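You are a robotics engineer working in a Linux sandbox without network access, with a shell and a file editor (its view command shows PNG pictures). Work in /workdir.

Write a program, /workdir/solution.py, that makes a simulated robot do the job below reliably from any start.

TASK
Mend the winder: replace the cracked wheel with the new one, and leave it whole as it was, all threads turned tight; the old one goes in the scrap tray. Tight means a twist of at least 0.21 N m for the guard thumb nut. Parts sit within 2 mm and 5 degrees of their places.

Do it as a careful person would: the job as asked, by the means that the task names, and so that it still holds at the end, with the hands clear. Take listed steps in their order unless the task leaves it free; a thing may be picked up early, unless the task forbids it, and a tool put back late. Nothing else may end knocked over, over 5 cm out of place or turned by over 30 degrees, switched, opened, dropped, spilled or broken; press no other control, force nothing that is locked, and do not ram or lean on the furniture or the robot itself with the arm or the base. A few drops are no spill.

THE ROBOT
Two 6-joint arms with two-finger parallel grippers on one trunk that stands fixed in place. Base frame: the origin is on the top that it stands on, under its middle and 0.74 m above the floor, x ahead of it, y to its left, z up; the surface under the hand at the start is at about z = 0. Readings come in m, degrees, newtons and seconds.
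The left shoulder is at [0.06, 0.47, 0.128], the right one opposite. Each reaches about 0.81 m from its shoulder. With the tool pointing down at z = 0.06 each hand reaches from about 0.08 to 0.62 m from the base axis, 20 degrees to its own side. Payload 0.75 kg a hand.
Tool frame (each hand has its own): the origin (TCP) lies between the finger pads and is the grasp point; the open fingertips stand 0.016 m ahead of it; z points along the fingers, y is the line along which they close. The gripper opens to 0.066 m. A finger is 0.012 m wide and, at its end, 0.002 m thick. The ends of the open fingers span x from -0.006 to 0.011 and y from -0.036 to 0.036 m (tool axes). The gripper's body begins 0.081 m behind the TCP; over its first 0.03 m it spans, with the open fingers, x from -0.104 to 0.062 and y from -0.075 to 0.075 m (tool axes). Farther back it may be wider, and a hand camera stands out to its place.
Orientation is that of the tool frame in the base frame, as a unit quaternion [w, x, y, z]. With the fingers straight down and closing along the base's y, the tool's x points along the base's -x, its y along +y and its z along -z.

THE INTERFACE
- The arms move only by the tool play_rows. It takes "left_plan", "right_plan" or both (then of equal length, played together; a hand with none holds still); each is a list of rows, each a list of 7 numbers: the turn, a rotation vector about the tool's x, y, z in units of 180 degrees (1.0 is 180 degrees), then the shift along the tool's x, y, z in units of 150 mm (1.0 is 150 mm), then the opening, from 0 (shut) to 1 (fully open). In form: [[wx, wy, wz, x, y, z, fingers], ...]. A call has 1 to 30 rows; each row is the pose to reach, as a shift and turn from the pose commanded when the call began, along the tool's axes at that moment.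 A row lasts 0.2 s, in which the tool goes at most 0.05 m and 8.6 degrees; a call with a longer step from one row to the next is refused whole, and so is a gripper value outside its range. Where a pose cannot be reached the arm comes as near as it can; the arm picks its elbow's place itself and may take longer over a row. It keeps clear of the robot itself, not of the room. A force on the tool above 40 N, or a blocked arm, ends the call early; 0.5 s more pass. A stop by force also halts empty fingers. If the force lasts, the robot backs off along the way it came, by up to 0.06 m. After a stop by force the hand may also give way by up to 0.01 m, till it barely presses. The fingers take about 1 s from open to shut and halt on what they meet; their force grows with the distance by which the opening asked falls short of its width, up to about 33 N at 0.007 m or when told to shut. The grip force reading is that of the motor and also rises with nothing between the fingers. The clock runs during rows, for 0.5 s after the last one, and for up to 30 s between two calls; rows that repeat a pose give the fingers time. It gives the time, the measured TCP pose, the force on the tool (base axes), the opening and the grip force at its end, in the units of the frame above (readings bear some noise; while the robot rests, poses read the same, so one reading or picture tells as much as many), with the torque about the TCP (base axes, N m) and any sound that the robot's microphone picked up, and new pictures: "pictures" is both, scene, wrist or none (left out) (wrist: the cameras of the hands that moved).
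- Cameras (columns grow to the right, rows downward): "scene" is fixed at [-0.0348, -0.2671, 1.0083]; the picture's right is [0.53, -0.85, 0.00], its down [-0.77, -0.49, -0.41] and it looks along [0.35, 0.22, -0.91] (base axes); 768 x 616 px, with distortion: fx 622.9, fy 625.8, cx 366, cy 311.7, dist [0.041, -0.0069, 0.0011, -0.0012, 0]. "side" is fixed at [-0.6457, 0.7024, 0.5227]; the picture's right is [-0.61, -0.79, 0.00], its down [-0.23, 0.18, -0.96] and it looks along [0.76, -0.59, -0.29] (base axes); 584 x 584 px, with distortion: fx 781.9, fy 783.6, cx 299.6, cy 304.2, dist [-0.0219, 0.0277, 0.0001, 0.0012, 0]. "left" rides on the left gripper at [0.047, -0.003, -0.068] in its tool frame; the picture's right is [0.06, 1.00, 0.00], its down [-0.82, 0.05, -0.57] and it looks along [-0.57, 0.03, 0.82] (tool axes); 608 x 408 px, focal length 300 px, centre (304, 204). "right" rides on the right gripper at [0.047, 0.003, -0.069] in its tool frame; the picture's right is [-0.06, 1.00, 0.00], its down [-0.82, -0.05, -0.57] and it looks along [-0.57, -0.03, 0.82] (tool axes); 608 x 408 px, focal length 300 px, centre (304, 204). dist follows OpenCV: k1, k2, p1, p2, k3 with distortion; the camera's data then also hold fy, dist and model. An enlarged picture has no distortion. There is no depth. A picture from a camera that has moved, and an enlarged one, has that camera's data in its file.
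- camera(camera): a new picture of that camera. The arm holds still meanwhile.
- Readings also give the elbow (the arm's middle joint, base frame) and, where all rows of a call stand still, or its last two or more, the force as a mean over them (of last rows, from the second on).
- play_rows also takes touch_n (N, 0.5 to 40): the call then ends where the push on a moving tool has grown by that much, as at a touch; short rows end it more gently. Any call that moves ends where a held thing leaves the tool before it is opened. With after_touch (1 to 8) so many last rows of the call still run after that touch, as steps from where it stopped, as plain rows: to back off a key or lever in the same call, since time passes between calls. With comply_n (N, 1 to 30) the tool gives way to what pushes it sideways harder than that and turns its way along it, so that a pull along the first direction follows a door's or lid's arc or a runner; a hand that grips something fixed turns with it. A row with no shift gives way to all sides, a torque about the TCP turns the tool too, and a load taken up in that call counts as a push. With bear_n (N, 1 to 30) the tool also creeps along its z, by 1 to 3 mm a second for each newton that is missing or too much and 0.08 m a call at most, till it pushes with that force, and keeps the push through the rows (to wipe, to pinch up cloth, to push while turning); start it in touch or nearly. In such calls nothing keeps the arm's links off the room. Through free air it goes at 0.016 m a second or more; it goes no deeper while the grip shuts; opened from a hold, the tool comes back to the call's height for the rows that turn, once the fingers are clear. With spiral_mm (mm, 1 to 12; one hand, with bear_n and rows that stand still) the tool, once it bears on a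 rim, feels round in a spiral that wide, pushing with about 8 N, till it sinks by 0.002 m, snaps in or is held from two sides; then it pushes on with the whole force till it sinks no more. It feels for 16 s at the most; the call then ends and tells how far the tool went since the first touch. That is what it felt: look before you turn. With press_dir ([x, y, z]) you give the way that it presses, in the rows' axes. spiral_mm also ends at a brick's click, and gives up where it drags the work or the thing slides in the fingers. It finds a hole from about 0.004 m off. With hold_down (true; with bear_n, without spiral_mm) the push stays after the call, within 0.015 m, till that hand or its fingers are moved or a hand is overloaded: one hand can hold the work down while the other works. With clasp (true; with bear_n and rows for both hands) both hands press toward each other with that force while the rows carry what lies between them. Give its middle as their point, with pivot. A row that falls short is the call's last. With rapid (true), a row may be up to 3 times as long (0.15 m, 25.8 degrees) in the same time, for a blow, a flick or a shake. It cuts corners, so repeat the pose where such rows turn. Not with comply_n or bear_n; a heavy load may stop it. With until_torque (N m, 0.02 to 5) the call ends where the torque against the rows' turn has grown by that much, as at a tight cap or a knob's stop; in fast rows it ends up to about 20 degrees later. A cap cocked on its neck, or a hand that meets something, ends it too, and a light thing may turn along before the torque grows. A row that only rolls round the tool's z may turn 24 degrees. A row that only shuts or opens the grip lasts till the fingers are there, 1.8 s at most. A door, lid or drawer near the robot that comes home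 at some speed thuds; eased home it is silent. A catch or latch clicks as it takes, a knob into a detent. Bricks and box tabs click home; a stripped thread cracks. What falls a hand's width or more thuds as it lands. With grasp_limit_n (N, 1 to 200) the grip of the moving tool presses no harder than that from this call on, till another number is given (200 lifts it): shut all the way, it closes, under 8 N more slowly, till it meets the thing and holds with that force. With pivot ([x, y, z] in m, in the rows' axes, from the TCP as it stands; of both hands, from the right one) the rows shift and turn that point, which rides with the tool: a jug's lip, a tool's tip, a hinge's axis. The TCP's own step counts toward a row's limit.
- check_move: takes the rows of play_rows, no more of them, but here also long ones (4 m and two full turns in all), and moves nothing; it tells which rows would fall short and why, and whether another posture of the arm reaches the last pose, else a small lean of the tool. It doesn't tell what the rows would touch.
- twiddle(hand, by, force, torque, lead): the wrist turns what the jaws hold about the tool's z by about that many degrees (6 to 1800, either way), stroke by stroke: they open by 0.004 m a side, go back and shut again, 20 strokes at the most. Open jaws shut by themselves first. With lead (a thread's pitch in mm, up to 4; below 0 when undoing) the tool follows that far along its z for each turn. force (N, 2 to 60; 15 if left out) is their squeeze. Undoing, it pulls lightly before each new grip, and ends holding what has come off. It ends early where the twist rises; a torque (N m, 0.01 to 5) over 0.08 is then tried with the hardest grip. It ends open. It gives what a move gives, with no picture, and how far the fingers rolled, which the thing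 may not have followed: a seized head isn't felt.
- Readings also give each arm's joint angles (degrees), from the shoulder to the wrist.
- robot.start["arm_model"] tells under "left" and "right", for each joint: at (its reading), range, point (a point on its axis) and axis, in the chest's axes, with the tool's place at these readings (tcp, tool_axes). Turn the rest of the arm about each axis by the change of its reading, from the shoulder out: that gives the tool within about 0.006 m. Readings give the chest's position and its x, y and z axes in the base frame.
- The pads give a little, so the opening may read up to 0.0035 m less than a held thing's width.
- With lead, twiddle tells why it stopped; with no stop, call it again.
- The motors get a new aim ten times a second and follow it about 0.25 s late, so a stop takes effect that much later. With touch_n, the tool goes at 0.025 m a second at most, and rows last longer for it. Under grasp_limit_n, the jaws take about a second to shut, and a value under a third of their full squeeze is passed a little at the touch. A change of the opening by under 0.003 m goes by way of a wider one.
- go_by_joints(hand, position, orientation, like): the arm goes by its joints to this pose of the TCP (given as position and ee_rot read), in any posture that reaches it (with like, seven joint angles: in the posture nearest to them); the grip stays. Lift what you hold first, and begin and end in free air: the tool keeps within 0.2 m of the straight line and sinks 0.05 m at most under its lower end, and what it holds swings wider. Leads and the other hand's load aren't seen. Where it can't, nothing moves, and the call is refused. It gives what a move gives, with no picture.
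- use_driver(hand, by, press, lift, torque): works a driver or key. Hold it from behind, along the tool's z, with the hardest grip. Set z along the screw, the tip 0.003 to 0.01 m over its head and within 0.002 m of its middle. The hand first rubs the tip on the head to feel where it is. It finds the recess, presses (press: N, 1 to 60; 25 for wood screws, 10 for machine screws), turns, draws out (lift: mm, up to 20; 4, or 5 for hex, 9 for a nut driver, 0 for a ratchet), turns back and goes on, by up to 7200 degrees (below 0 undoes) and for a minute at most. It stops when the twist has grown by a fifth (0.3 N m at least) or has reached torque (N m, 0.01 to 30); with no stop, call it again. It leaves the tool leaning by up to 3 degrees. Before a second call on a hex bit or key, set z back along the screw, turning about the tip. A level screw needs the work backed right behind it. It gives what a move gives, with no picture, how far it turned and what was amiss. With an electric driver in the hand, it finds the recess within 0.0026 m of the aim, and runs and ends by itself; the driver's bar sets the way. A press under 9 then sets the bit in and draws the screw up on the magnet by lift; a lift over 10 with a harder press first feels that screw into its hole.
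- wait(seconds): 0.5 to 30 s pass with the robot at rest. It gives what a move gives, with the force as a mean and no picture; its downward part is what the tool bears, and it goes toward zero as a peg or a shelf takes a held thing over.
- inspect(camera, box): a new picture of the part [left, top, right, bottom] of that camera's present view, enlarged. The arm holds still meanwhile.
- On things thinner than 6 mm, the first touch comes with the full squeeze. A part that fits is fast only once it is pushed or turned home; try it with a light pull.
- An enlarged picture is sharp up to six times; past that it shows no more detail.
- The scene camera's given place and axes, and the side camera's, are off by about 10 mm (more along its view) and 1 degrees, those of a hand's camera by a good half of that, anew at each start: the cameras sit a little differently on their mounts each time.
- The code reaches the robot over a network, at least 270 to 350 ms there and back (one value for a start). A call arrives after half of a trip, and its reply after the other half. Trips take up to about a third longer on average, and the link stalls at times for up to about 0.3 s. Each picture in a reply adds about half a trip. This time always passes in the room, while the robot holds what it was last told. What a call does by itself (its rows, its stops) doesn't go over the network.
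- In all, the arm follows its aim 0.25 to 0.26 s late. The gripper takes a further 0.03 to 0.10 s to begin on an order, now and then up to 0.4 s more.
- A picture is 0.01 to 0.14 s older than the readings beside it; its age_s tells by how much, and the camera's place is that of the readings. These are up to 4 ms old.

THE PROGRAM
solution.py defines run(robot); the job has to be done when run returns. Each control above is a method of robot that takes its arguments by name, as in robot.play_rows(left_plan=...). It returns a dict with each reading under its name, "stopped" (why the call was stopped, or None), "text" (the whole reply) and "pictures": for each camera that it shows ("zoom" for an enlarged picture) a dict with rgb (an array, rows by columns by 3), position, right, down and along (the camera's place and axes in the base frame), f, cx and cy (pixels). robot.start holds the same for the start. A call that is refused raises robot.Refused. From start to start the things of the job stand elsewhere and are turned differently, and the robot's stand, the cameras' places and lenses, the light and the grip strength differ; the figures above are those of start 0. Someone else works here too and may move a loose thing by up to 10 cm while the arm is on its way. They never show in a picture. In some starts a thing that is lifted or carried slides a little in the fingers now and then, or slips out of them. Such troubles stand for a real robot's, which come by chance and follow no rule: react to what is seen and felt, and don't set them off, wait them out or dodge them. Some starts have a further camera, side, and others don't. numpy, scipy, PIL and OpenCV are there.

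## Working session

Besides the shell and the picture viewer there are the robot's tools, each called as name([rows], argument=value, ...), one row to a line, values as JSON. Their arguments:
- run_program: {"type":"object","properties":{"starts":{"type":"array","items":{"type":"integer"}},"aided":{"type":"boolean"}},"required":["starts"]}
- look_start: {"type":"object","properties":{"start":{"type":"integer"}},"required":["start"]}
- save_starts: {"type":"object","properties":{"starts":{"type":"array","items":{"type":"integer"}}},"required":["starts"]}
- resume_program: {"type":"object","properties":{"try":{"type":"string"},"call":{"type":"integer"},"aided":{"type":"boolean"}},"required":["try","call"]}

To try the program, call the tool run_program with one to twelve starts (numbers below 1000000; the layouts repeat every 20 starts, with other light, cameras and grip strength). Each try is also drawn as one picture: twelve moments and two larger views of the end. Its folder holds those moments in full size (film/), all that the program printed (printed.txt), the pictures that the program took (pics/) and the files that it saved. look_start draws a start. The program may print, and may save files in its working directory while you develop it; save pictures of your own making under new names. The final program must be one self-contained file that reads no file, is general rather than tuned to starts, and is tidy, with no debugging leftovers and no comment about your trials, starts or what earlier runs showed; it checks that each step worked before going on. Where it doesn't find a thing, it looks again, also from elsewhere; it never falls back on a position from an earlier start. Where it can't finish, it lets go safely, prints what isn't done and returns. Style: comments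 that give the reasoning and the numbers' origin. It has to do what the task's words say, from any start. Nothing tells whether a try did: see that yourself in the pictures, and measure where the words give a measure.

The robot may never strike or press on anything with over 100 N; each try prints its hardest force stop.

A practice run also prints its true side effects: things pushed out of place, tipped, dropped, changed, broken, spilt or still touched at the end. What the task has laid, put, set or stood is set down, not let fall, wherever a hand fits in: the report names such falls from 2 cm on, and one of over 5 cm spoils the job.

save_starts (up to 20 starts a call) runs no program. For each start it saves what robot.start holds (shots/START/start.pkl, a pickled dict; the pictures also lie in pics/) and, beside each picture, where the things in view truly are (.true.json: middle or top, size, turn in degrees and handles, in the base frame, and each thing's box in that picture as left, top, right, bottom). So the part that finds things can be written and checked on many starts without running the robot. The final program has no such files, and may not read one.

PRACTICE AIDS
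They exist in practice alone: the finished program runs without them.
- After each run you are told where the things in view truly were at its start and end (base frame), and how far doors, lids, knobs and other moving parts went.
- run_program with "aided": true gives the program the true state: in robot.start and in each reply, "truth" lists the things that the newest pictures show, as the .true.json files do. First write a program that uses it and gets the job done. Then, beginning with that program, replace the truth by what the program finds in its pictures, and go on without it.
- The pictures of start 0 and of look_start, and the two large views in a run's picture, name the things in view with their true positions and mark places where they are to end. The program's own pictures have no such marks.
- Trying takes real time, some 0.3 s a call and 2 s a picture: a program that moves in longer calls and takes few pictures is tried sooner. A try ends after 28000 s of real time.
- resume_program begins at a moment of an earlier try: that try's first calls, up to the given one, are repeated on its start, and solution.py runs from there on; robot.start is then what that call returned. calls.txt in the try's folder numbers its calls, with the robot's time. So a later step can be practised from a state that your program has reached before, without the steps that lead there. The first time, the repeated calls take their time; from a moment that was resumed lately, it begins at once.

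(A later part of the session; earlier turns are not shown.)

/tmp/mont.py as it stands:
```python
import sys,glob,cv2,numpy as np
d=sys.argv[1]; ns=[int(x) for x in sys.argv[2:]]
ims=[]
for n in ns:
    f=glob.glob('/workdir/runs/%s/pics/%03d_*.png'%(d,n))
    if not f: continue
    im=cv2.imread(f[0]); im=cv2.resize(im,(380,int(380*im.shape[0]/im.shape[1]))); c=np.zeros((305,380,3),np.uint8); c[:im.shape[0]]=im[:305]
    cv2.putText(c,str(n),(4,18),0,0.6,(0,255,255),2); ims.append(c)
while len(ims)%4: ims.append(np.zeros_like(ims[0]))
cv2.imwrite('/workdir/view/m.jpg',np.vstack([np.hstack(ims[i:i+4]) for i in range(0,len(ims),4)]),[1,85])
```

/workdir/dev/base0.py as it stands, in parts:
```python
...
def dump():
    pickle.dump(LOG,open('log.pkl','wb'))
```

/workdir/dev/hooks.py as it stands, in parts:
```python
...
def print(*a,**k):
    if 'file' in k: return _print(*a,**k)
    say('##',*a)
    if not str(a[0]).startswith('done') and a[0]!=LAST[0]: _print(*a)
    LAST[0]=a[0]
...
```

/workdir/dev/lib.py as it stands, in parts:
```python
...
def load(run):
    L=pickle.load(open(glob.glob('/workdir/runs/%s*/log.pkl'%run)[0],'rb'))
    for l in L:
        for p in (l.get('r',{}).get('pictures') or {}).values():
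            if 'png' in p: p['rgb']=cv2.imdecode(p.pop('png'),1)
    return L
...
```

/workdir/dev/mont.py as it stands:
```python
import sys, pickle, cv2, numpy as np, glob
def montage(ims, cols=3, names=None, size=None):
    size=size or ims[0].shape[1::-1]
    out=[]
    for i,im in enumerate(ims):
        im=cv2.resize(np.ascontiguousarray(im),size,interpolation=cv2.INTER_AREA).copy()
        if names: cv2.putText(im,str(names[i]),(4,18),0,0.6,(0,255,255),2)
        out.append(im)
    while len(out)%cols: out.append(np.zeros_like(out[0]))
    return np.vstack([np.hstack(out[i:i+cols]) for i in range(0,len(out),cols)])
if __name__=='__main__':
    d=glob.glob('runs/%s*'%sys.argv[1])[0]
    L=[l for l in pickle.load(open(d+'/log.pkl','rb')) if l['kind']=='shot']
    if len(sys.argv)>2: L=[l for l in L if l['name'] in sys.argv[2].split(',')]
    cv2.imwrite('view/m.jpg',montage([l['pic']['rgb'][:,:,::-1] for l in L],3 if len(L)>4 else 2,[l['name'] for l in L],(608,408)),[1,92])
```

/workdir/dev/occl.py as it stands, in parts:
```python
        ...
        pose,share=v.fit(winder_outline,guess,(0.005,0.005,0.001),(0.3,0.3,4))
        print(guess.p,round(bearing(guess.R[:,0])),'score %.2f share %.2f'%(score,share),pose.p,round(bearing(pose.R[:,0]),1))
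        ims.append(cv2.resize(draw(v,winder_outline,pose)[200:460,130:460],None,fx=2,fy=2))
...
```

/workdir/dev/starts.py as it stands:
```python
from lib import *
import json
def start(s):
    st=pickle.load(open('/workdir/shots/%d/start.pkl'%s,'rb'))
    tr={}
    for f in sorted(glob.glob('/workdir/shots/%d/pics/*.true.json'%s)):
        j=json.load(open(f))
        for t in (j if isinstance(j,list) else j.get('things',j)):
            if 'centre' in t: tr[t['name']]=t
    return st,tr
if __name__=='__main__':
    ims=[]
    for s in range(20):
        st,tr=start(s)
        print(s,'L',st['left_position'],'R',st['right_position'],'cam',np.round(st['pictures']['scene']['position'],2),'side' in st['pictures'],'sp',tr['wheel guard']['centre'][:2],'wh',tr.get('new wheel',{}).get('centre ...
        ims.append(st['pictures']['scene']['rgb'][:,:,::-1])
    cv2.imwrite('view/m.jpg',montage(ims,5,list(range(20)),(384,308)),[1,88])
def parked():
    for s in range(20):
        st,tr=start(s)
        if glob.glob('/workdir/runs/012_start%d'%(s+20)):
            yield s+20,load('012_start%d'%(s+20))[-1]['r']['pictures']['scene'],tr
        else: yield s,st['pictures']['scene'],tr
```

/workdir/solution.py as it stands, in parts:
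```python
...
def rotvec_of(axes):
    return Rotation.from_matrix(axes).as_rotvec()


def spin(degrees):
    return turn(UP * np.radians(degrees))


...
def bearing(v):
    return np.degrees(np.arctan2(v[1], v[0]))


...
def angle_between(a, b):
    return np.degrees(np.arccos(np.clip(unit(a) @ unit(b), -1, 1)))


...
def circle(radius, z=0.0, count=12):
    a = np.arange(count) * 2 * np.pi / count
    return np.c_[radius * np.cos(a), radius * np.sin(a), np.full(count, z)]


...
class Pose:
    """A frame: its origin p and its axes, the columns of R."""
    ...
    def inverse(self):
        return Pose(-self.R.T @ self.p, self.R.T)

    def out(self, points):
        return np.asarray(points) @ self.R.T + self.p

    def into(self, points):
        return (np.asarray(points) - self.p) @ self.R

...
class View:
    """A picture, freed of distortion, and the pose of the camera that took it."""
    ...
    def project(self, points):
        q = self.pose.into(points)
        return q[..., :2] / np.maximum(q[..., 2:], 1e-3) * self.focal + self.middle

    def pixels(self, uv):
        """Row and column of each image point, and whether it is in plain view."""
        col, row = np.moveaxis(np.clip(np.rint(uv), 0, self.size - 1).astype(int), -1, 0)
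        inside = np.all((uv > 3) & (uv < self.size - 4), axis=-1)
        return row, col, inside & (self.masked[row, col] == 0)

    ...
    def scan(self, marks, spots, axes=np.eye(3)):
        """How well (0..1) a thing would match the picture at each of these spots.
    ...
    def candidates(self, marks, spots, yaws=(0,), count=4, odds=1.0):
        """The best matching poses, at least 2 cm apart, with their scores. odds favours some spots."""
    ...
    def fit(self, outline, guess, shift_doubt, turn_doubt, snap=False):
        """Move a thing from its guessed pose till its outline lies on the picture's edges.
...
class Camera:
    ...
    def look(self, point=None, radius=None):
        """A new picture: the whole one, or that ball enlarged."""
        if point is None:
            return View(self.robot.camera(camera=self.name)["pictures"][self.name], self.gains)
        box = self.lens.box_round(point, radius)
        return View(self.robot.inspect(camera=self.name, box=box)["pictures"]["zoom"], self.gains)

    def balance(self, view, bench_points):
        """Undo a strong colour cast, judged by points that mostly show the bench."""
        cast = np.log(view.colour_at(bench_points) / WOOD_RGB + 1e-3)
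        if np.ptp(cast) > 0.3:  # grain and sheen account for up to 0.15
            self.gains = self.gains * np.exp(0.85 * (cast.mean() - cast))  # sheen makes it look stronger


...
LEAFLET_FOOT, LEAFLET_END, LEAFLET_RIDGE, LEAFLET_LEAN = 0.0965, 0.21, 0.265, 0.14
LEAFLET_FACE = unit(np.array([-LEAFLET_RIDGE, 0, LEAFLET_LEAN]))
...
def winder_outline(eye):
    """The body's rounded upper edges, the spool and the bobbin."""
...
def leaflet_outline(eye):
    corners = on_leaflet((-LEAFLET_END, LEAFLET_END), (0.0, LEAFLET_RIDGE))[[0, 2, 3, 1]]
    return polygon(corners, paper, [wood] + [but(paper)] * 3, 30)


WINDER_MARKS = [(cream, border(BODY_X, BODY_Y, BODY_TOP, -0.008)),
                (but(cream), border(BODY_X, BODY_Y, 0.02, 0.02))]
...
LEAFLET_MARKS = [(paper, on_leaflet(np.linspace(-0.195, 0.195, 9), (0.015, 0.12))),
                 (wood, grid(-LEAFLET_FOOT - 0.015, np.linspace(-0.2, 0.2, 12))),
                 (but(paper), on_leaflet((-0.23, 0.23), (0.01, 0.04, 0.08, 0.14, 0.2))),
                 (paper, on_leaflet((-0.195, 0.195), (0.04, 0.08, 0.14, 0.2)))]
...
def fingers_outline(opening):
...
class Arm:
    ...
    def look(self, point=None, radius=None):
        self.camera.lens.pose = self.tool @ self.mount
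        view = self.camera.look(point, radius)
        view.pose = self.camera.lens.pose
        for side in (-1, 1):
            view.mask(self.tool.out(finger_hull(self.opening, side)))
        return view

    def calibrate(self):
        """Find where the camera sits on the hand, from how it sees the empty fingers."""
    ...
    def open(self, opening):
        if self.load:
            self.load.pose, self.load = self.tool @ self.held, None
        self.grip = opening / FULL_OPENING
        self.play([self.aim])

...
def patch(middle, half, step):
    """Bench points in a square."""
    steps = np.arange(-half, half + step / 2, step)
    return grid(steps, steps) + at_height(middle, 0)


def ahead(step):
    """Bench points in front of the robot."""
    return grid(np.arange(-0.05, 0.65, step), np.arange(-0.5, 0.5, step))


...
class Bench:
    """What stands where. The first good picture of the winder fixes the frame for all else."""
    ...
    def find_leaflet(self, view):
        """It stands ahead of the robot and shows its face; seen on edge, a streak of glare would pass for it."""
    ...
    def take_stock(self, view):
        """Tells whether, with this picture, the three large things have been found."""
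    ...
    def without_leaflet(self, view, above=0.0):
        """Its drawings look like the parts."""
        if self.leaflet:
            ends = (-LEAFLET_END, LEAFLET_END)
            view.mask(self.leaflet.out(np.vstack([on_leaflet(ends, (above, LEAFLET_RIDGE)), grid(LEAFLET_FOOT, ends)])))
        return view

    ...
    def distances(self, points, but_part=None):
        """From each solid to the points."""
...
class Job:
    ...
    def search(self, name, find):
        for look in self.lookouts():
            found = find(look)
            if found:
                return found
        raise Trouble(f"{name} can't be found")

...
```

View /workdir/view/m1061.png

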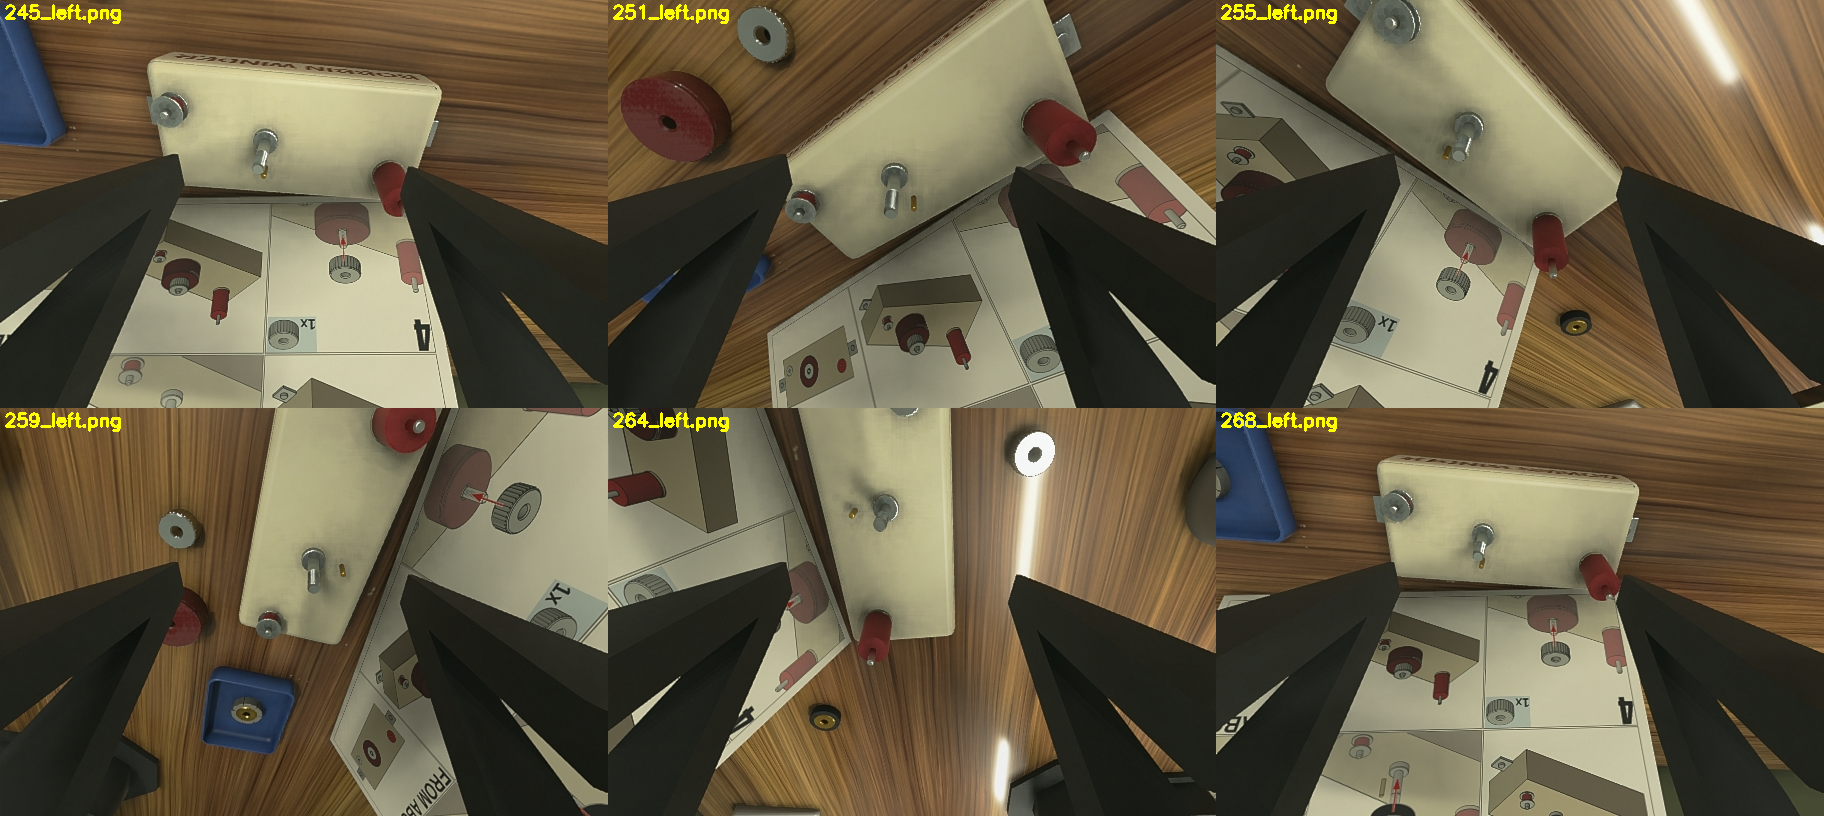

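save_starts(starts=[1061])

```text
shots/1061: start.pkl, pics/000_scene.true.json, pics/000_right.true.json, pics/000_left.true.json, pics/000_side.true.json
```

```bash
cd /workdir && cat > /tmp/b.py <<'EOF'
import sys,glob,cv2,json,pickle; sys.path.insert(0,'dev'); sys.path.insert(0,'.')
from solution import *
from mont import montage
np.set_printoptions(precision=3,suppress=True,linewidth=200)
D='runs/053_start1061/pics/'
def pic(n): return {**json.load(open(D+n+'.json')),'rgb':cv2.imread(D+n+'.png')[:,:,::-1].copy()}
class R:
    start=pickle.load(open('shots/1061/start.pkl','rb'))
    def camera(camera): return {'pictures':{camera:cur}}
j=Job(R); b=j.bench; a=j.arms[0]
cur=pic('005_scene'); b.camera.balance(b.camera.look(),patch((0.25,0),0.25,0.01)); print(bool(b.take_stock(b.camera.look())),b.winder.p,b.leaflet.p)
m0=a.mount; ims=[]; spots=patch(b.winder.p,0.2,0.008)
for n0,n in ((244,245),(248,249),(254,255),(258,259),(263,264),(267,268)):
    cur=pic('%d_left'%n0); a.read=View(cur).pose@m0.inverse(); a.opening=0.066
    a.camera.balance(b.without_leaflet(a.look()),spots[b.distances(spots).min(0)>0.02])
    cur=pic('%d_left'%n)
    v=a.camera.look(); v.pose=m0; f,s=v.fit(fingers_outline(a.opening),Pose(),0.006,0.6); print(n,'gains',a.camera.gains,'fingers',f.p*1000,s)
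    a.calibrated or a.calibrate()
    v=a.look(); im=np.clip(v.rgb,0,255).astype(np.uint8)[:,:,::-1].copy()
    P=patch(b.winder.p,0.07,0.003); sc=v.scan(WINDER_MARKS,P,b.winder.R); print('  best scan',sc.max(),(P[sc.argmax()]-b.winder.p)*1000)
    def draw(pose,c):
        for st in winder_outline(pose.into(v.pose.p)):
            for u in v.project(pose.out(st[0])): cv2.circle(im,tuple(np.rint(u).astype(int).tolist()),1,c,-1)
    draw(b.winder,(255,0,0))
    for k,(guess,score) in enumerate(v.candidates(WINDER_MARKS,P,[bearing(b.winder.R[:,0])])):
        found,share=v.fit(winder_outline,guess,0.01,4)
        print('  ',(guess.p-b.winder.p)*1000,'score %.2f share %.2f'%(score,share),(found.p-b.winder.p)*1000,np.degrees(rotvec_of(found.R@b.winder.R.T)),'after %.2f'%v.scan(WINDER_MARKS,found.p[None],found.R)[0])
        if k==0: draw(guess,(0,0,255)); draw(found,(0,255,0))
    ims.append(im)
cv2.imwrite('view/b1061.png',montage(ims,3))
EOF
python3 /tmp/b.py
```

```text
True [ 0.283 -0.02   0.   ] [ 0.601 -0.136  0.   ]
245 gains [1.126 1.022 0.87 ] fingers [-0.591 -2.87  -7.117] 0.6083333333333333
  best scan 0.4929731702950709 [17. -4.  0.]
   [17. -4.  0.] score 0.49 share 0.79 [17.083 -2.975  5.977] [ 0.498 -1.041 -1.471] after 0.43
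   [71. 62.  0.] score 0.43 share 0.23 [66.73  79.201 -5.085] [ 7.822  2.695 -0.002] after 0.31
   [35.  5.  0.] score 0.43 share 0.79 [17.11  -2.959  5.956] [ 0.537 -1.064 -1.445] after 0.43
   [71. -1.  0.] score 0.40 share 0.13 [69.41   3.882  0.95 ] [ 3.745 -0.706 -2.579] after 0.27
249 gains [1.126 1.022 0.87 ] fingers [-0.485 -2.784 -6.383] 0.8916666666666667
  best scan 0.40974566761175124 [62. 20.  0.]
   [62. 20.  0.] score 0.41 share 0.24 [48.144  6.429  8.579] [ 3.619 -5.124  7.184] after 0.32
   [14. -1.  0.] score 0.40 share 0.79 [15.978 -0.324 -0.926] [ 0.542 -1.338 -1.506] after 0.35
   [ 68. -34.   0.] score 0.36 share 0.27 [ 69.558 -31.471  -1.13 ] [ 14.188   0.256 -10.776] after 0.29
   [68. -4.  0.] score 0.34 share 0.47 [65.971  3.595 17.113] [14.908  5.309 -9.709] after 0.38
255 gains [1.126 1.022 0.87 ] fingers [-0.465 -2.818 -6.42 ] 0.8916666666666667
  best scan 0.41092084793394784 [ 59. -49.   0.]
   [ 59. -49.   0.] score 0.41 share 0.12 [ 65.379 -48.019 -12.684] [-0.089  1.098  1.675] after 0.26
   [14. -1.  0.] score 0.41 share 0.80 [17.17   0.283 -0.7  ] [ 0.566 -1.353 -1.331] after 0.37
   [ 14. -70.   0.] score 0.39 share 0.29 [ 14.495 -70.012   0.309] [ 0.763  0.024 -1.22 ] after 0.28
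   [ 14. -46.   0.] score 0.37 share 0.36 [ 12.757 -36.945   4.517] [ 1.431 -0.368 -0.751] after 0.38
259 gains [1.126 1.022 0.87 ] fingers [-0.48 -2.77 -6.41] 0.7916666666666666
  best scan 0.40250006005911243 [35. 68.  0.]
   [35. 68.  0.] score 0.40 share 0.24 [30.791 68.58  -1.249] [ 1.159 -0.508  1.073] after 0.27
   [14.  8.  0.] score 0.38 share 0.73 [15.536  0.376 -1.633] [ 0.533 -0.974 -1.442] after 0.34
   [14. 53.  0.] score 0.37 share 0.44 [15.126 50.578  1.449] [ 0.891  0.654 -1.293] after 0.34
   [14. 32.  0.] score 0.35 share 0.44 [14.36  20.179 -0.137] [ 0.948  1.624 -1.263] after 0.30
264 gains [1.126 1.022 0.87 ] fingers [-0.474 -2.798 -6.403] 0.875
  best scan 0.43046881244894797 [ 65. -55.   0.]
   [ 65. -55.   0.] score 0.43 share 0.16 [ 56.744 -38.292   5.638] [-2.742  2.338  3.027] after 0.25
   [ 14. -34.   0.] score 0.42 share 0.54 [ 16.309 -31.409  -0.903] [ 0.204 -0.407 -1.314] after 0.38
   [-46. -28.   0.] score 0.42 share 0.22 [-39.518  -9.702  13.619] [ 1.202 -1.935 -3.037] after 0.38
   [-49. -49.   0.] score 0.42 share 0.14 [-43.35  -49.538  11.715] [ 1.337  1.149 -3.217] after 0.34
268 gains [1.126 1.022 0.87 ] fingers [-0.462 -2.791 -6.49 ] 0.8333333333333334
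  best scan 0.42668583509805325 [14.  2.  0.]
   [14.  2.  0.] score 0.43 share 0.77 [17.271  0.229 -0.495] [ 0.533 -1.063 -1.157] after 0.39
   [35. -4.  0.] score 0.39 share 0.78 [17.304  0.232 -0.52 ] [ 0.55  -1.09  -1.148] after 0.39
   [62.  5.  0.] score 0.39 share 0.22 [66.217 -0.96  -1.027] [ 3.609 -0.115 -2.172] after 0.31
   [ 62. -46.   0.] score 0.37 share 0.33 [ 55.891 -34.767  -1.916] [-1.711 -0.833  0.39 ] after 0.23
```

View /workdir/view/b1061.png

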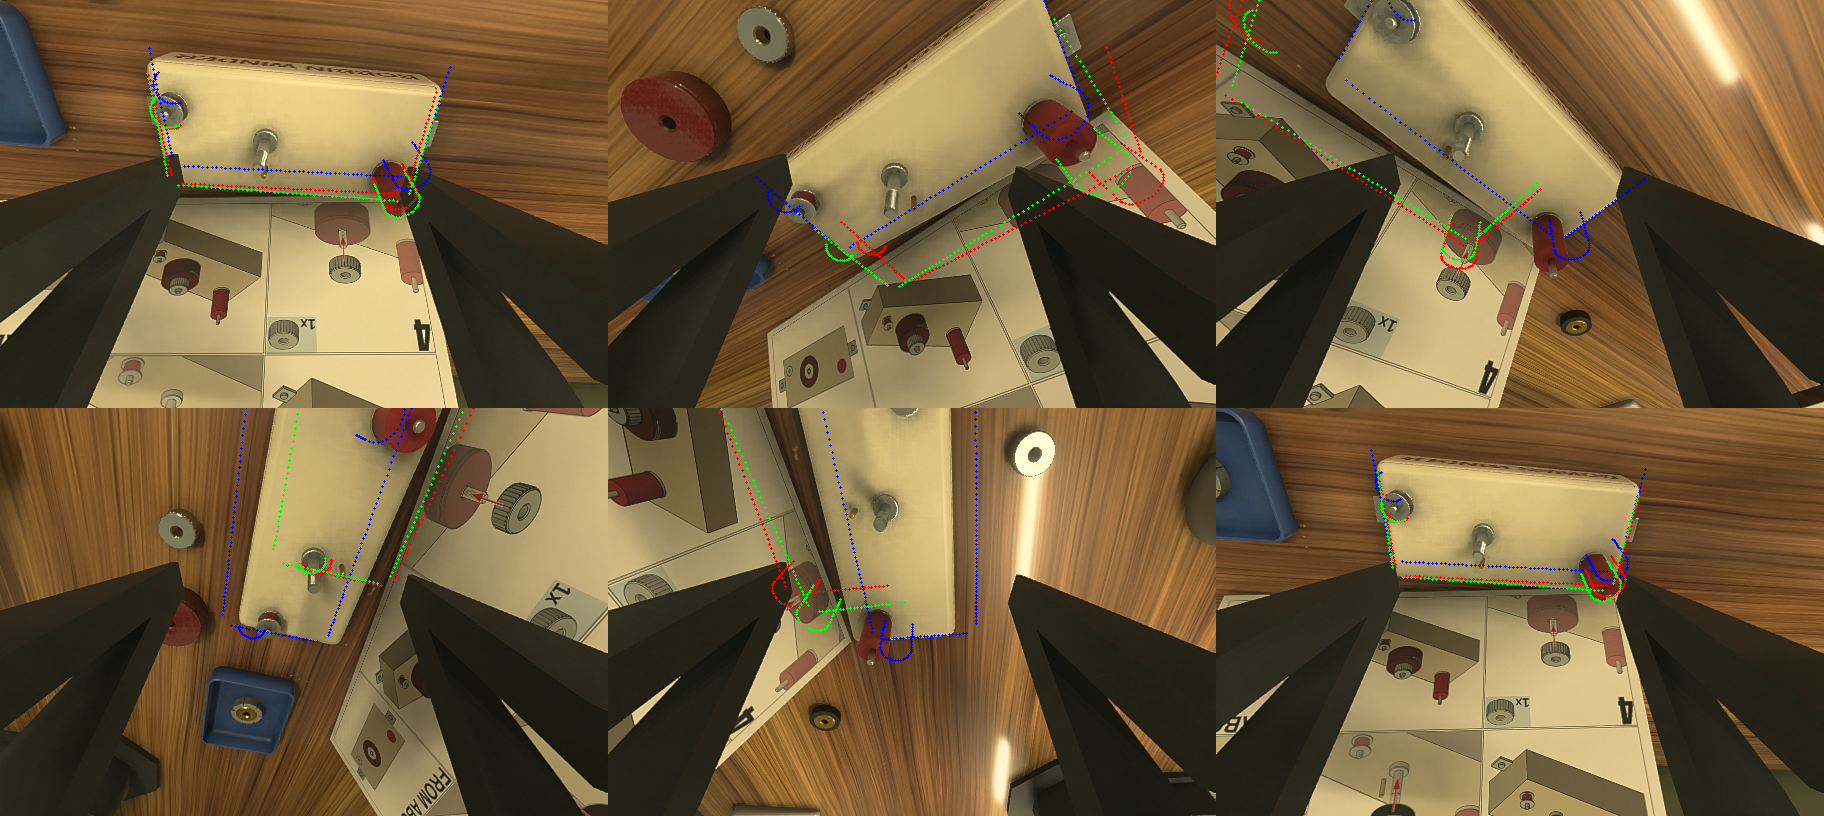

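```bash
cd /workdir && cat > /tmp/l.py <<'EOF'
import sys,glob,cv2,json,pickle; sys.path.insert(0,'dev'); sys.path.insert(0,'.')
from solution import *
np.set_printoptions(precision=3,suppress=True,linewidth=200)
D='runs/053_start1061/pics/'
def pic(n): return {**json.load(open(D+n+'.json')),'rgb':cv2.imread(D+n+'.png')[:,:,::-1].copy()}
class R:
    start=pickle.load(open('shots/1061/start.pkl','rb'))
    def camera(camera): return {'pictures':{camera:cur}}
j=Job(R); b=j.bench
cur=pic('005_scene'); b.camera.balance(b.camera.look(),patch((0.25,0),0.25,0.01)); v=b.camera.look(); print(b.camera.gains,v.pose.p)
im=np.clip(v.rgb,0,255).astype(np.uint8)[:,:,::-1].copy(); im=cv2.resize(im,None,fx=1.6,fy=1.6)
def draw(pose,c):
    for st in leaflet_outline(None):
        for u in v.project(pose.out(st[0])): cv2.circle(im,tuple(np.rint(u*1.6).astype(int).tolist()),2,c,-1)
spots=ahead(0.014)
for k,(guess,score) in enumerate(v.candidates(LEAFLET_MARKS,spots[spots[:,0]>0.2],range(-60,61,5),8)):
    pose,share=v.fit(leaflet_outline,guess,(0.015,0.015,0.005),(1,1,4))
    shown=np.mean([v.pixels(v.project(pose.out(st[0])))[2].mean() for st in leaflet_outline(None)])
    print(guess.p,round(bearing(guess.R[:,0])),'score %.2f share %.2f shown %.2f'%(score,share,shown),pose.p,round(bearing(pose.R[:,0])),'after %.2f'%v.scan(LEAFLET_MARKS,pose.p[None],pose.R)[0])
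    if k==0: draw(pose,(0,255,0))
draw(b.find_leaflet(v),(0,0,255)); draw(Pose((0.461,-0.075,0),spin(6)),(255,0,0))
cv2.imwrite('view/l1061.png',im)
EOF
python3 /tmp/l.py; cat dev/leaf4.py | head -40; ls shots | wc -l; nproc
```

```text
1.0 [ 0.534 -0.011  0.963]
[0.566 0.144 0.   ] -55 score 0.83 share 0.70 shown 0.42 [0.572 0.14  0.   ] -62 after 0.69
[ 0.468 -0.066  0.   ] 5 score 0.77 share 0.78 shown 0.75 [ 0.461 -0.074  0.003] 6 after 0.66
[ 0.594 -0.136  0.   ] -60 score 0.62 share 0.58 shown 0.36 [ 0.601 -0.136 -0.   ] -63 after 0.00
[0.566 0.172 0.   ] -50 score 0.59 share 0.22 shown 0.42 [0.569 0.158 0.   ] -54 after 0.64
[0.272 0.242 0.   ] 0 score 0.58 share 0.35 shown 0.77 [0.258 0.247 0.001] -1 after 0.53
[ 0.58  -0.052  0.   ] -55 score 0.54 share 0.80 shown 0.38 [ 0.593 -0.064  0.   ] -61 after 0.35
[0.3   0.368 0.   ] -25 score 0.53 share 0.10 shown 0.56 [0.287 0.372 0.001] -15 after 0.00
[0.3  0.34 0.  ] -25 score 0.52 share 0.13 shown 0.59 [0.288 0.345 0.001] -21 after 0.45
from starts import *
class R: pass
ims=[]
for s in (74,45,66):
    st,tr=start(s); r=R(); r.start=st; r.camera=lambda camera: r.start
    b=Bench(r,[]); b.camera.balance(b.camera.look(),patch((.25,0),.25,.01)); v=b.camera.look()
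    guess,score=v.candidates(LEAFLET_MARKS, whole_bench(0.014), range(-60, 61, 5))[0]
    pose, share = v.fit(leaflet_outline, guess, (0.015, 0.015, 0.005), (1, 1, 4)); v.rgb=v.rgb.clip(0,255)
    print(s,pose.p,bearing(pose.R[:,0]),tr['leaflet']); ims.append(draw(v,leaflet_outline,pose))
cv2.imwrite('view/m.jpg',montage(ims,3,[74,45,66],(600,480)),[1,88])
141
2
```

View /workdir/view/l1061.png

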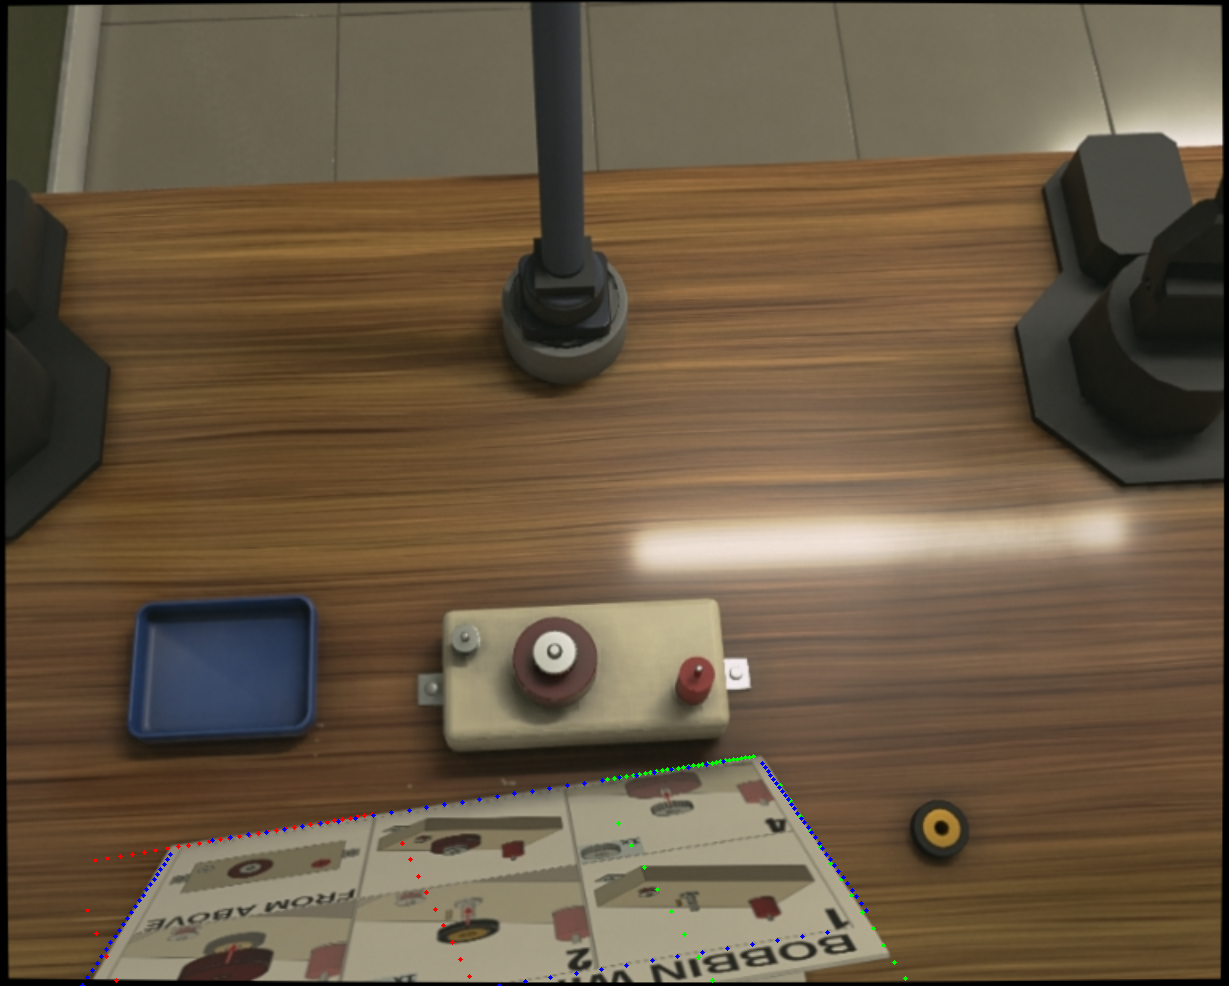

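```bash
cd /workdir && cat dev/starts.py | head -30; cat > /tmp/lall.py <<'EOF'
import sys,glob,cv2,json,pickle,os,re; sys.path.insert(0,'.')
os.environ['OMP_NUM_THREADS']='1'
from solution import *
from multiprocessing import Pool
cv2.setNumThreads(1)
def pic(f): return {**json.load(open(f[:-4]+'.json')),'rgb':cv2.imread(f)[:,:,::-1].copy()}
def one(f):
    cur=pic(f)
    class R:
        start={'pictures':{'scene':cur}}
        def camera(camera): return R.start
    b=Bench(R,[]); b.camera.balance(b.camera.look(),patch((0.25,0),0.25,0.01)); v=b.camera.look(); out=[]
    spots=ahead(0.014)
    for k,(guess,score) in enumerate(v.candidates(LEAFLET_MARKS,spots[spots[:,0]>0.2],range(-60,61,5),8)):
        pose,share=v.fit(leaflet_outline,guess,(0.015,0.015,0.005),(1,1,4))
        shown=np.mean([v.pixels(v.project(pose.out(st[0])))[2].mean() for st in leaflet_outline(None)])
        out.append((k,score,share,shown,v.scan(LEAFLET_MARKS,pose.p[None],pose.R)[0],angle_between(pose.into(v.pose.p)+[LEAFLET_FOOT,0,0],LEAFLET_FACE),*pose.p[:2],bearing(pose.R[:,0]),v.pixels(v.project(pose.out(LEAFLET_MARKS[0][1])))[2].mean()))
    return f,np.array(out)
if __name__=='__main__':
    by={}
    for d in sorted(glob.glob('runs/*_start*')):
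        fs=sorted(glob.glob(d+'/pics/00[3-9]_scene.png'))
        if len(fs)>=2: by[re.search(r'start(\d+)',d)[1]]=fs[1]
    fs=list(by.values())+[f for f in glob.glob('shots/*/pics/000_scene.png') if f.split('/')[1] not in by]
    print(len(by),len(fs),flush=True)
    with Pool(2) as p: res=p.map(one,fs)
    pickle.dump(res,open('/tmp/lall.pkl','wb'))
EOF
time timeout 500 python3 /tmp/lall.py
```

```text
from lib import *
import json
def start(s):
    st=pickle.load(open('/workdir/shots/%d/start.pkl'%s,'rb'))
    tr={}
    for f in sorted(glob.glob('/workdir/shots/%d/pics/*.true.json'%s)):
        j=json.load(open(f))
        for t in (j if isinstance(j,list) else j.get('things',j)):
            if 'centre' in t: tr[t['name']]=t
    return st,tr
if __name__=='__main__':
    ims=[]
    for s in range(20):
        st,tr=start(s)
        print(s,'L',st['left_position'],'R',st['right_position'],'cam',np.round(st['pictures']['scene']['position'],2),'side' in st['pictures'],'sp',tr['wheel guard']['centre'][:2],'wh',tr.get('new wheel',{}).get('centre',[0,0])[:2],'leaf',tr['leaflet']['centre'][:2],tr['leaflet']['yaw'])
        ims.append(st['pictures']['scene']['rgb'][:,:,::-1])
    cv2.imwrite('view/m.jpg',montage(ims,5,list(range(20)),(384,308)),[1,88])
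def parked():
    for s in range(20):
        st,tr=start(s)
        if glob.glob('/workdir/runs/012_start%d'%(s+20)):
            yield s+20,load('012_start%d'%(s+20))[-1]['r']['pictures']['scene'],tr
        else: yield s,st['pictures']['scene'],tr
113 239
real	0m58.856s
user	1m51.098s
sys	0m2.108s
```

```bash
cd /workdir && cat > /tmp/lev.py <<'EOF'
import sys,pickle,re,glob,json,numpy as np
np.set_printoptions(precision=2,suppress=True,linewidth=200)
T={}
for f in glob.glob('shots/*/pics/*.true.json'):
    j=json.load(open(f))
    for t in (j if isinstance(j,list) else j.get('things',j)):
        if t.get('name')=='leaflet' and 'centre' in t: T[int(f.split('/')[1])%20]=(*t['centre'][:2],t['yaw']+90)
res=pickle.load(open('/tmp/lall.pkl','rb'))
def ok(f,c):
    t=T[int(re.search(r'(?:start|shots/)(\d+)',f)[1])%20]; return (np.hypot(c[:,6]-t[0],c[:,7]-t[1])<0.05)&(abs(c[:,8]-t[2])<7)
tr=[];fa=[]
for f,c in res:
    if not len(c): continue
    o=ok(f,c)
    if o.any(): tr.append((f,c[o][(c[o][:,2]*c[o][:,4]).argmax()]))
    fa+=[(f,r) for r in c[~o] if r[2]>0.5]
print('k score share shown after angle x y yaw marksshown')
print('TRUE, lowest product / high angle'); 
for f,r in sorted(tr,key=lambda x:x[1][2]*x[1][4]):
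    if 'runs' in f and (r[2]*r[4]<0.45 or r[5]>62 or r[3]<0.5): print(f[:22],r)
print('FALSE share>.5')
for f,r in sorted(fa,key=lambda x:-x[1][2]*x[1][4])[:40]: print(f[:22],r, 'has true' if any(g==f for g,_ in tr) else '')
def rule(name,fn):
    n={'good':0,'none':0,'bad':0}; bad=[]
    for f,c in res:
        k=fn(c) if len(c) else None
        w='none' if k is None else 'good' if ok(f,c)[k] else 'bad'; n[w]+=1
        if w=='bad' or w=='none' and 'runs' in f: bad.append(w[0]+f[:20].split('/')[1])
    print(name,n,bad)
def old(c):
    i=np.flatnonzero((c[:,2]>0.5)&(c[:,5]<70)); return i[0] if len(i) else None
rule('old',old)
for ang in (70,76,80):
  for thr in (0.2,0.25,0.3):
    def new(c):
        q=c[:,2]*c[:,4]; g=(c[:,2]>0.5)&(c[:,5]<ang)&(q>thr); return (g*q*c[:,3]).argmax() if g.any() else None
    rule('new %d %.2f'%(ang,thr),new)
EOF
python3 /tmp/lev.py
```

```text
k score share shown after angle x y yaw marksshown
TRUE, lowest product / high angle
runs/054_start1079/pic [ 1.    0.51  0.73  0.58  0.44 39.66  0.46  0.09 -2.06  1.  ]
runs/053_start1061/pic [ 1.    0.77  0.78  0.75  0.66 71.58  0.46 -0.07  5.84  1.  ]
runs/045_start2146/pic [ 0.    1.    1.    0.47  0.89 34.95  0.48  0.02  0.55  1.  ]
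runs/050_start363/pics [ 0.    0.98  1.    0.49  0.93 35.16  0.49  0.13  8.32  0.94]
runs/050_start366/pics [ 0.    1.    1.    0.48  0.98 47.21  0.47 -0.    1.4   0.94]
FALSE share>.5
runs/053_start1061/pic [  0.     0.83   0.7    0.42   0.69  74.39   0.57   0.14 -61.89   0.39] has true
runs/053_start1065/pic [ 2.    0.42  0.66  0.79  0.51 32.04  0.52 -0.02  6.52  1.  ] has true
runs/053_start1065/pic [ 3.    0.4   0.66  0.8   0.51 32.25  0.52 -0.02  6.59  1.  ] has true
runs/053_start1061/pic [  5.     0.54   0.8    0.38   0.35  63.96   0.59  -0.06 -60.56   0.33] has true
shots/2011/pics/000_sc [ 4.    0.37  0.53  0.36  0.42 35.76  0.66  0.1  -2.33  0.44] has true
runs/050_start360/pics [ 7.    0.45  0.53  0.44  0.38 49.76  0.6   0.13  7.07  0.83] has true
shots/65/pics/000_scen [ 4.    0.36  0.54  0.68  0.35 39.35  0.5   0.05 14.71  0.94] has true
runs/045_start2036/pic [ 2.    0.43  0.53  0.5   0.34 56.77  0.43  0.11  1.75  0.78] has true
runs/047_start303/pics [ 4.    0.42  0.54  0.44  0.29 40.53  0.56  0.12 14.6   0.78] has true
runs/045_start2124/pic [ 4.    0.5   0.57  0.48  0.27 55.85  0.42  0.12 20.29  0.67] has true
runs/046_start1035/pic [ 4.    0.38  0.51  1.    0.27 35.47  0.39  0.17 13.58  1.  ] has true
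runs/045_start2036/pic [ 7.    0.38  0.56  0.55  0.18 56.93  0.38  0.01  1.44  0.78] has true
runs/047_start305/pics [ 3.    0.42  0.53  0.62  0.18 32.99  0.5   0.05 13.69  0.94] has true
runs/046_start2044/pic [ 7.    0.41  0.57  0.67  0.   50.53  0.37  0.2  12.49  0.94] has true
runs/052_start1052/pic [ 5.    0.45  0.55  0.55  0.   33.84  0.53  0.18  9.44  0.72] has true
runs/053_start1061/pic [  2.     0.62   0.58   0.36   0.    59.75   0.6   -0.14 -62.76   0.28] has true
runs/054_start1083/pic [ 4.    0.42  0.57  0.67  0.   33.12  0.49  0.2   8.49  0.89] has true
shots/2011/pics/000_sc [ 1.    0.46  0.59  0.38  0.   38.77  0.64  0.09 -9.93  0.5 ] has true
shots/2067/pics/000_sc [ 3.    0.43  0.55  1.    0.   40.04  0.42  0.06 -1.57  1.  ] has true
shots/50/pics/000_scen [ 1.    0.36  0.56  0.51  0.   32.67  0.51  0.03 -1.52  0.83] has true
shots/50/pics/000_scen [ 5.    0.31  0.55  0.52  0.   32.83  0.51  0.04 -1.66  0.78] has true
old {'good': 220, 'none': 17, 'bad': 2} ['b053_start1061', 'n053_start1068', 'b2011']
new 70 0.20 {'good': 215, 'none': 22, 'bad': 2} ['b053_start1061', 'n053_start1068', 'b2011']
new 70 0.25 {'good': 209, 'none': 29, 'bad': 1} ['b053_start1061', 'n053_start1068']
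new 70 0.30 {'good': 206, 'none': 33, 'bad': 0} ['n053_start1061', 'n053_start1068']
new 76 0.20 {'good': 216, 'none': 22, 'bad': 1} ['n053_start1068', 'b2011']
new 76 0.25 {'good': 210, 'none': 29, 'bad': 0} ['n053_start1068']
new 76 0.30 {'good': 207, 'none': 32, 'bad': 0} ['n053_start1068']
new 80 0.20 {'good': 216, 'none': 22, 'bad': 1} ['n053_start1068', 'b2011']
new 80 0.25 {'good': 210, 'none': 29, 'bad': 0} ['n053_start1068']
new 80 0.30 {'good': 207, 'none': 32, 'bad': 0} ['n053_start1068']
```

```bash
cd /workdir && cat >> /tmp/lev.py <<'EOF'
print('-----')
for sh in (0.0,0.5):
 for ang in (80,90):
  for thr in (0.25,0.3,0.33):
    def new(c):
        g=(c[:,2]>sh)&(c[:,5]<ang)&(c[:,1]*c[:,2]*c[:,9]>thr); return g.argmax() if g.any() else None
    rule('first %.1f %d %.2f'%(sh,ang,thr),new)
print(sorted([round(r[1]*r[2]*r[9],2) for f,c in res if len(c) for r in c[~ok(f,c)]])[-10:])
print(sorted([round(max(r[1]*r[2]*r[9] for r in c[ok(f,c)]),2) for f,c in res if 'runs' in f and len(c) and ok(f,c).any()])[:10])
print([c for f,c in res if '1068' in f][0])
EOF
python3 /tmp/lev.py | sed -n '/-----/,$p'
```

```text
-----
first 0.0 80 0.25 {'good': 212, 'none': 27, 'bad': 0} ['n053_start1068']
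first 0.0 80 0.30 {'good': 211, 'none': 28, 'bad': 0} ['n053_start1068']
first 0.0 80 0.33 {'good': 207, 'none': 32, 'bad': 0} ['n053_start1068']
first 0.0 90 0.25 {'good': 212, 'none': 27, 'bad': 0} ['n053_start1068']
first 0.0 90 0.30 {'good': 211, 'none': 28, 'bad': 0} ['n053_start1068']
first 0.0 90 0.33 {'good': 207, 'none': 32, 'bad': 0} ['n053_start1068']
first 0.5 80 0.25 {'good': 212, 'none': 27, 'bad': 0} ['n053_start1068']
first 0.5 80 0.30 {'good': 211, 'none': 28, 'bad': 0} ['n053_start1068']
first 0.5 80 0.33 {'good': 207, 'none': 32, 'bad': 0} ['n053_start1068']
first 0.5 90 0.25 {'good': 212, 'none': 27, 'bad': 0} ['n053_start1068']
first 0.5 90 0.30 {'good': 211, 'none': 28, 'bad': 0} ['n053_start1068']
first 0.5 90 0.33 {'good': 207, 'none': 32, 'bad': 0} ['n053_start1068']
[np.float64(0.21), np.float64(0.22), np.float64(0.22), np.float64(0.22), np.float64(0.22), np.float64(0.22), np.float64(0.23), np.float64(0.24), np.float64(0.26), np.float64(0.27)]
[np.float64(0.59), np.float64(0.6), np.float64(0.65), np.float64(0.69), np.float64(0.72), np.float64(0.72), np.float64(0.75), np.float64(0.78), np.float64(0.78), np.float64(0.79)]
[]
```

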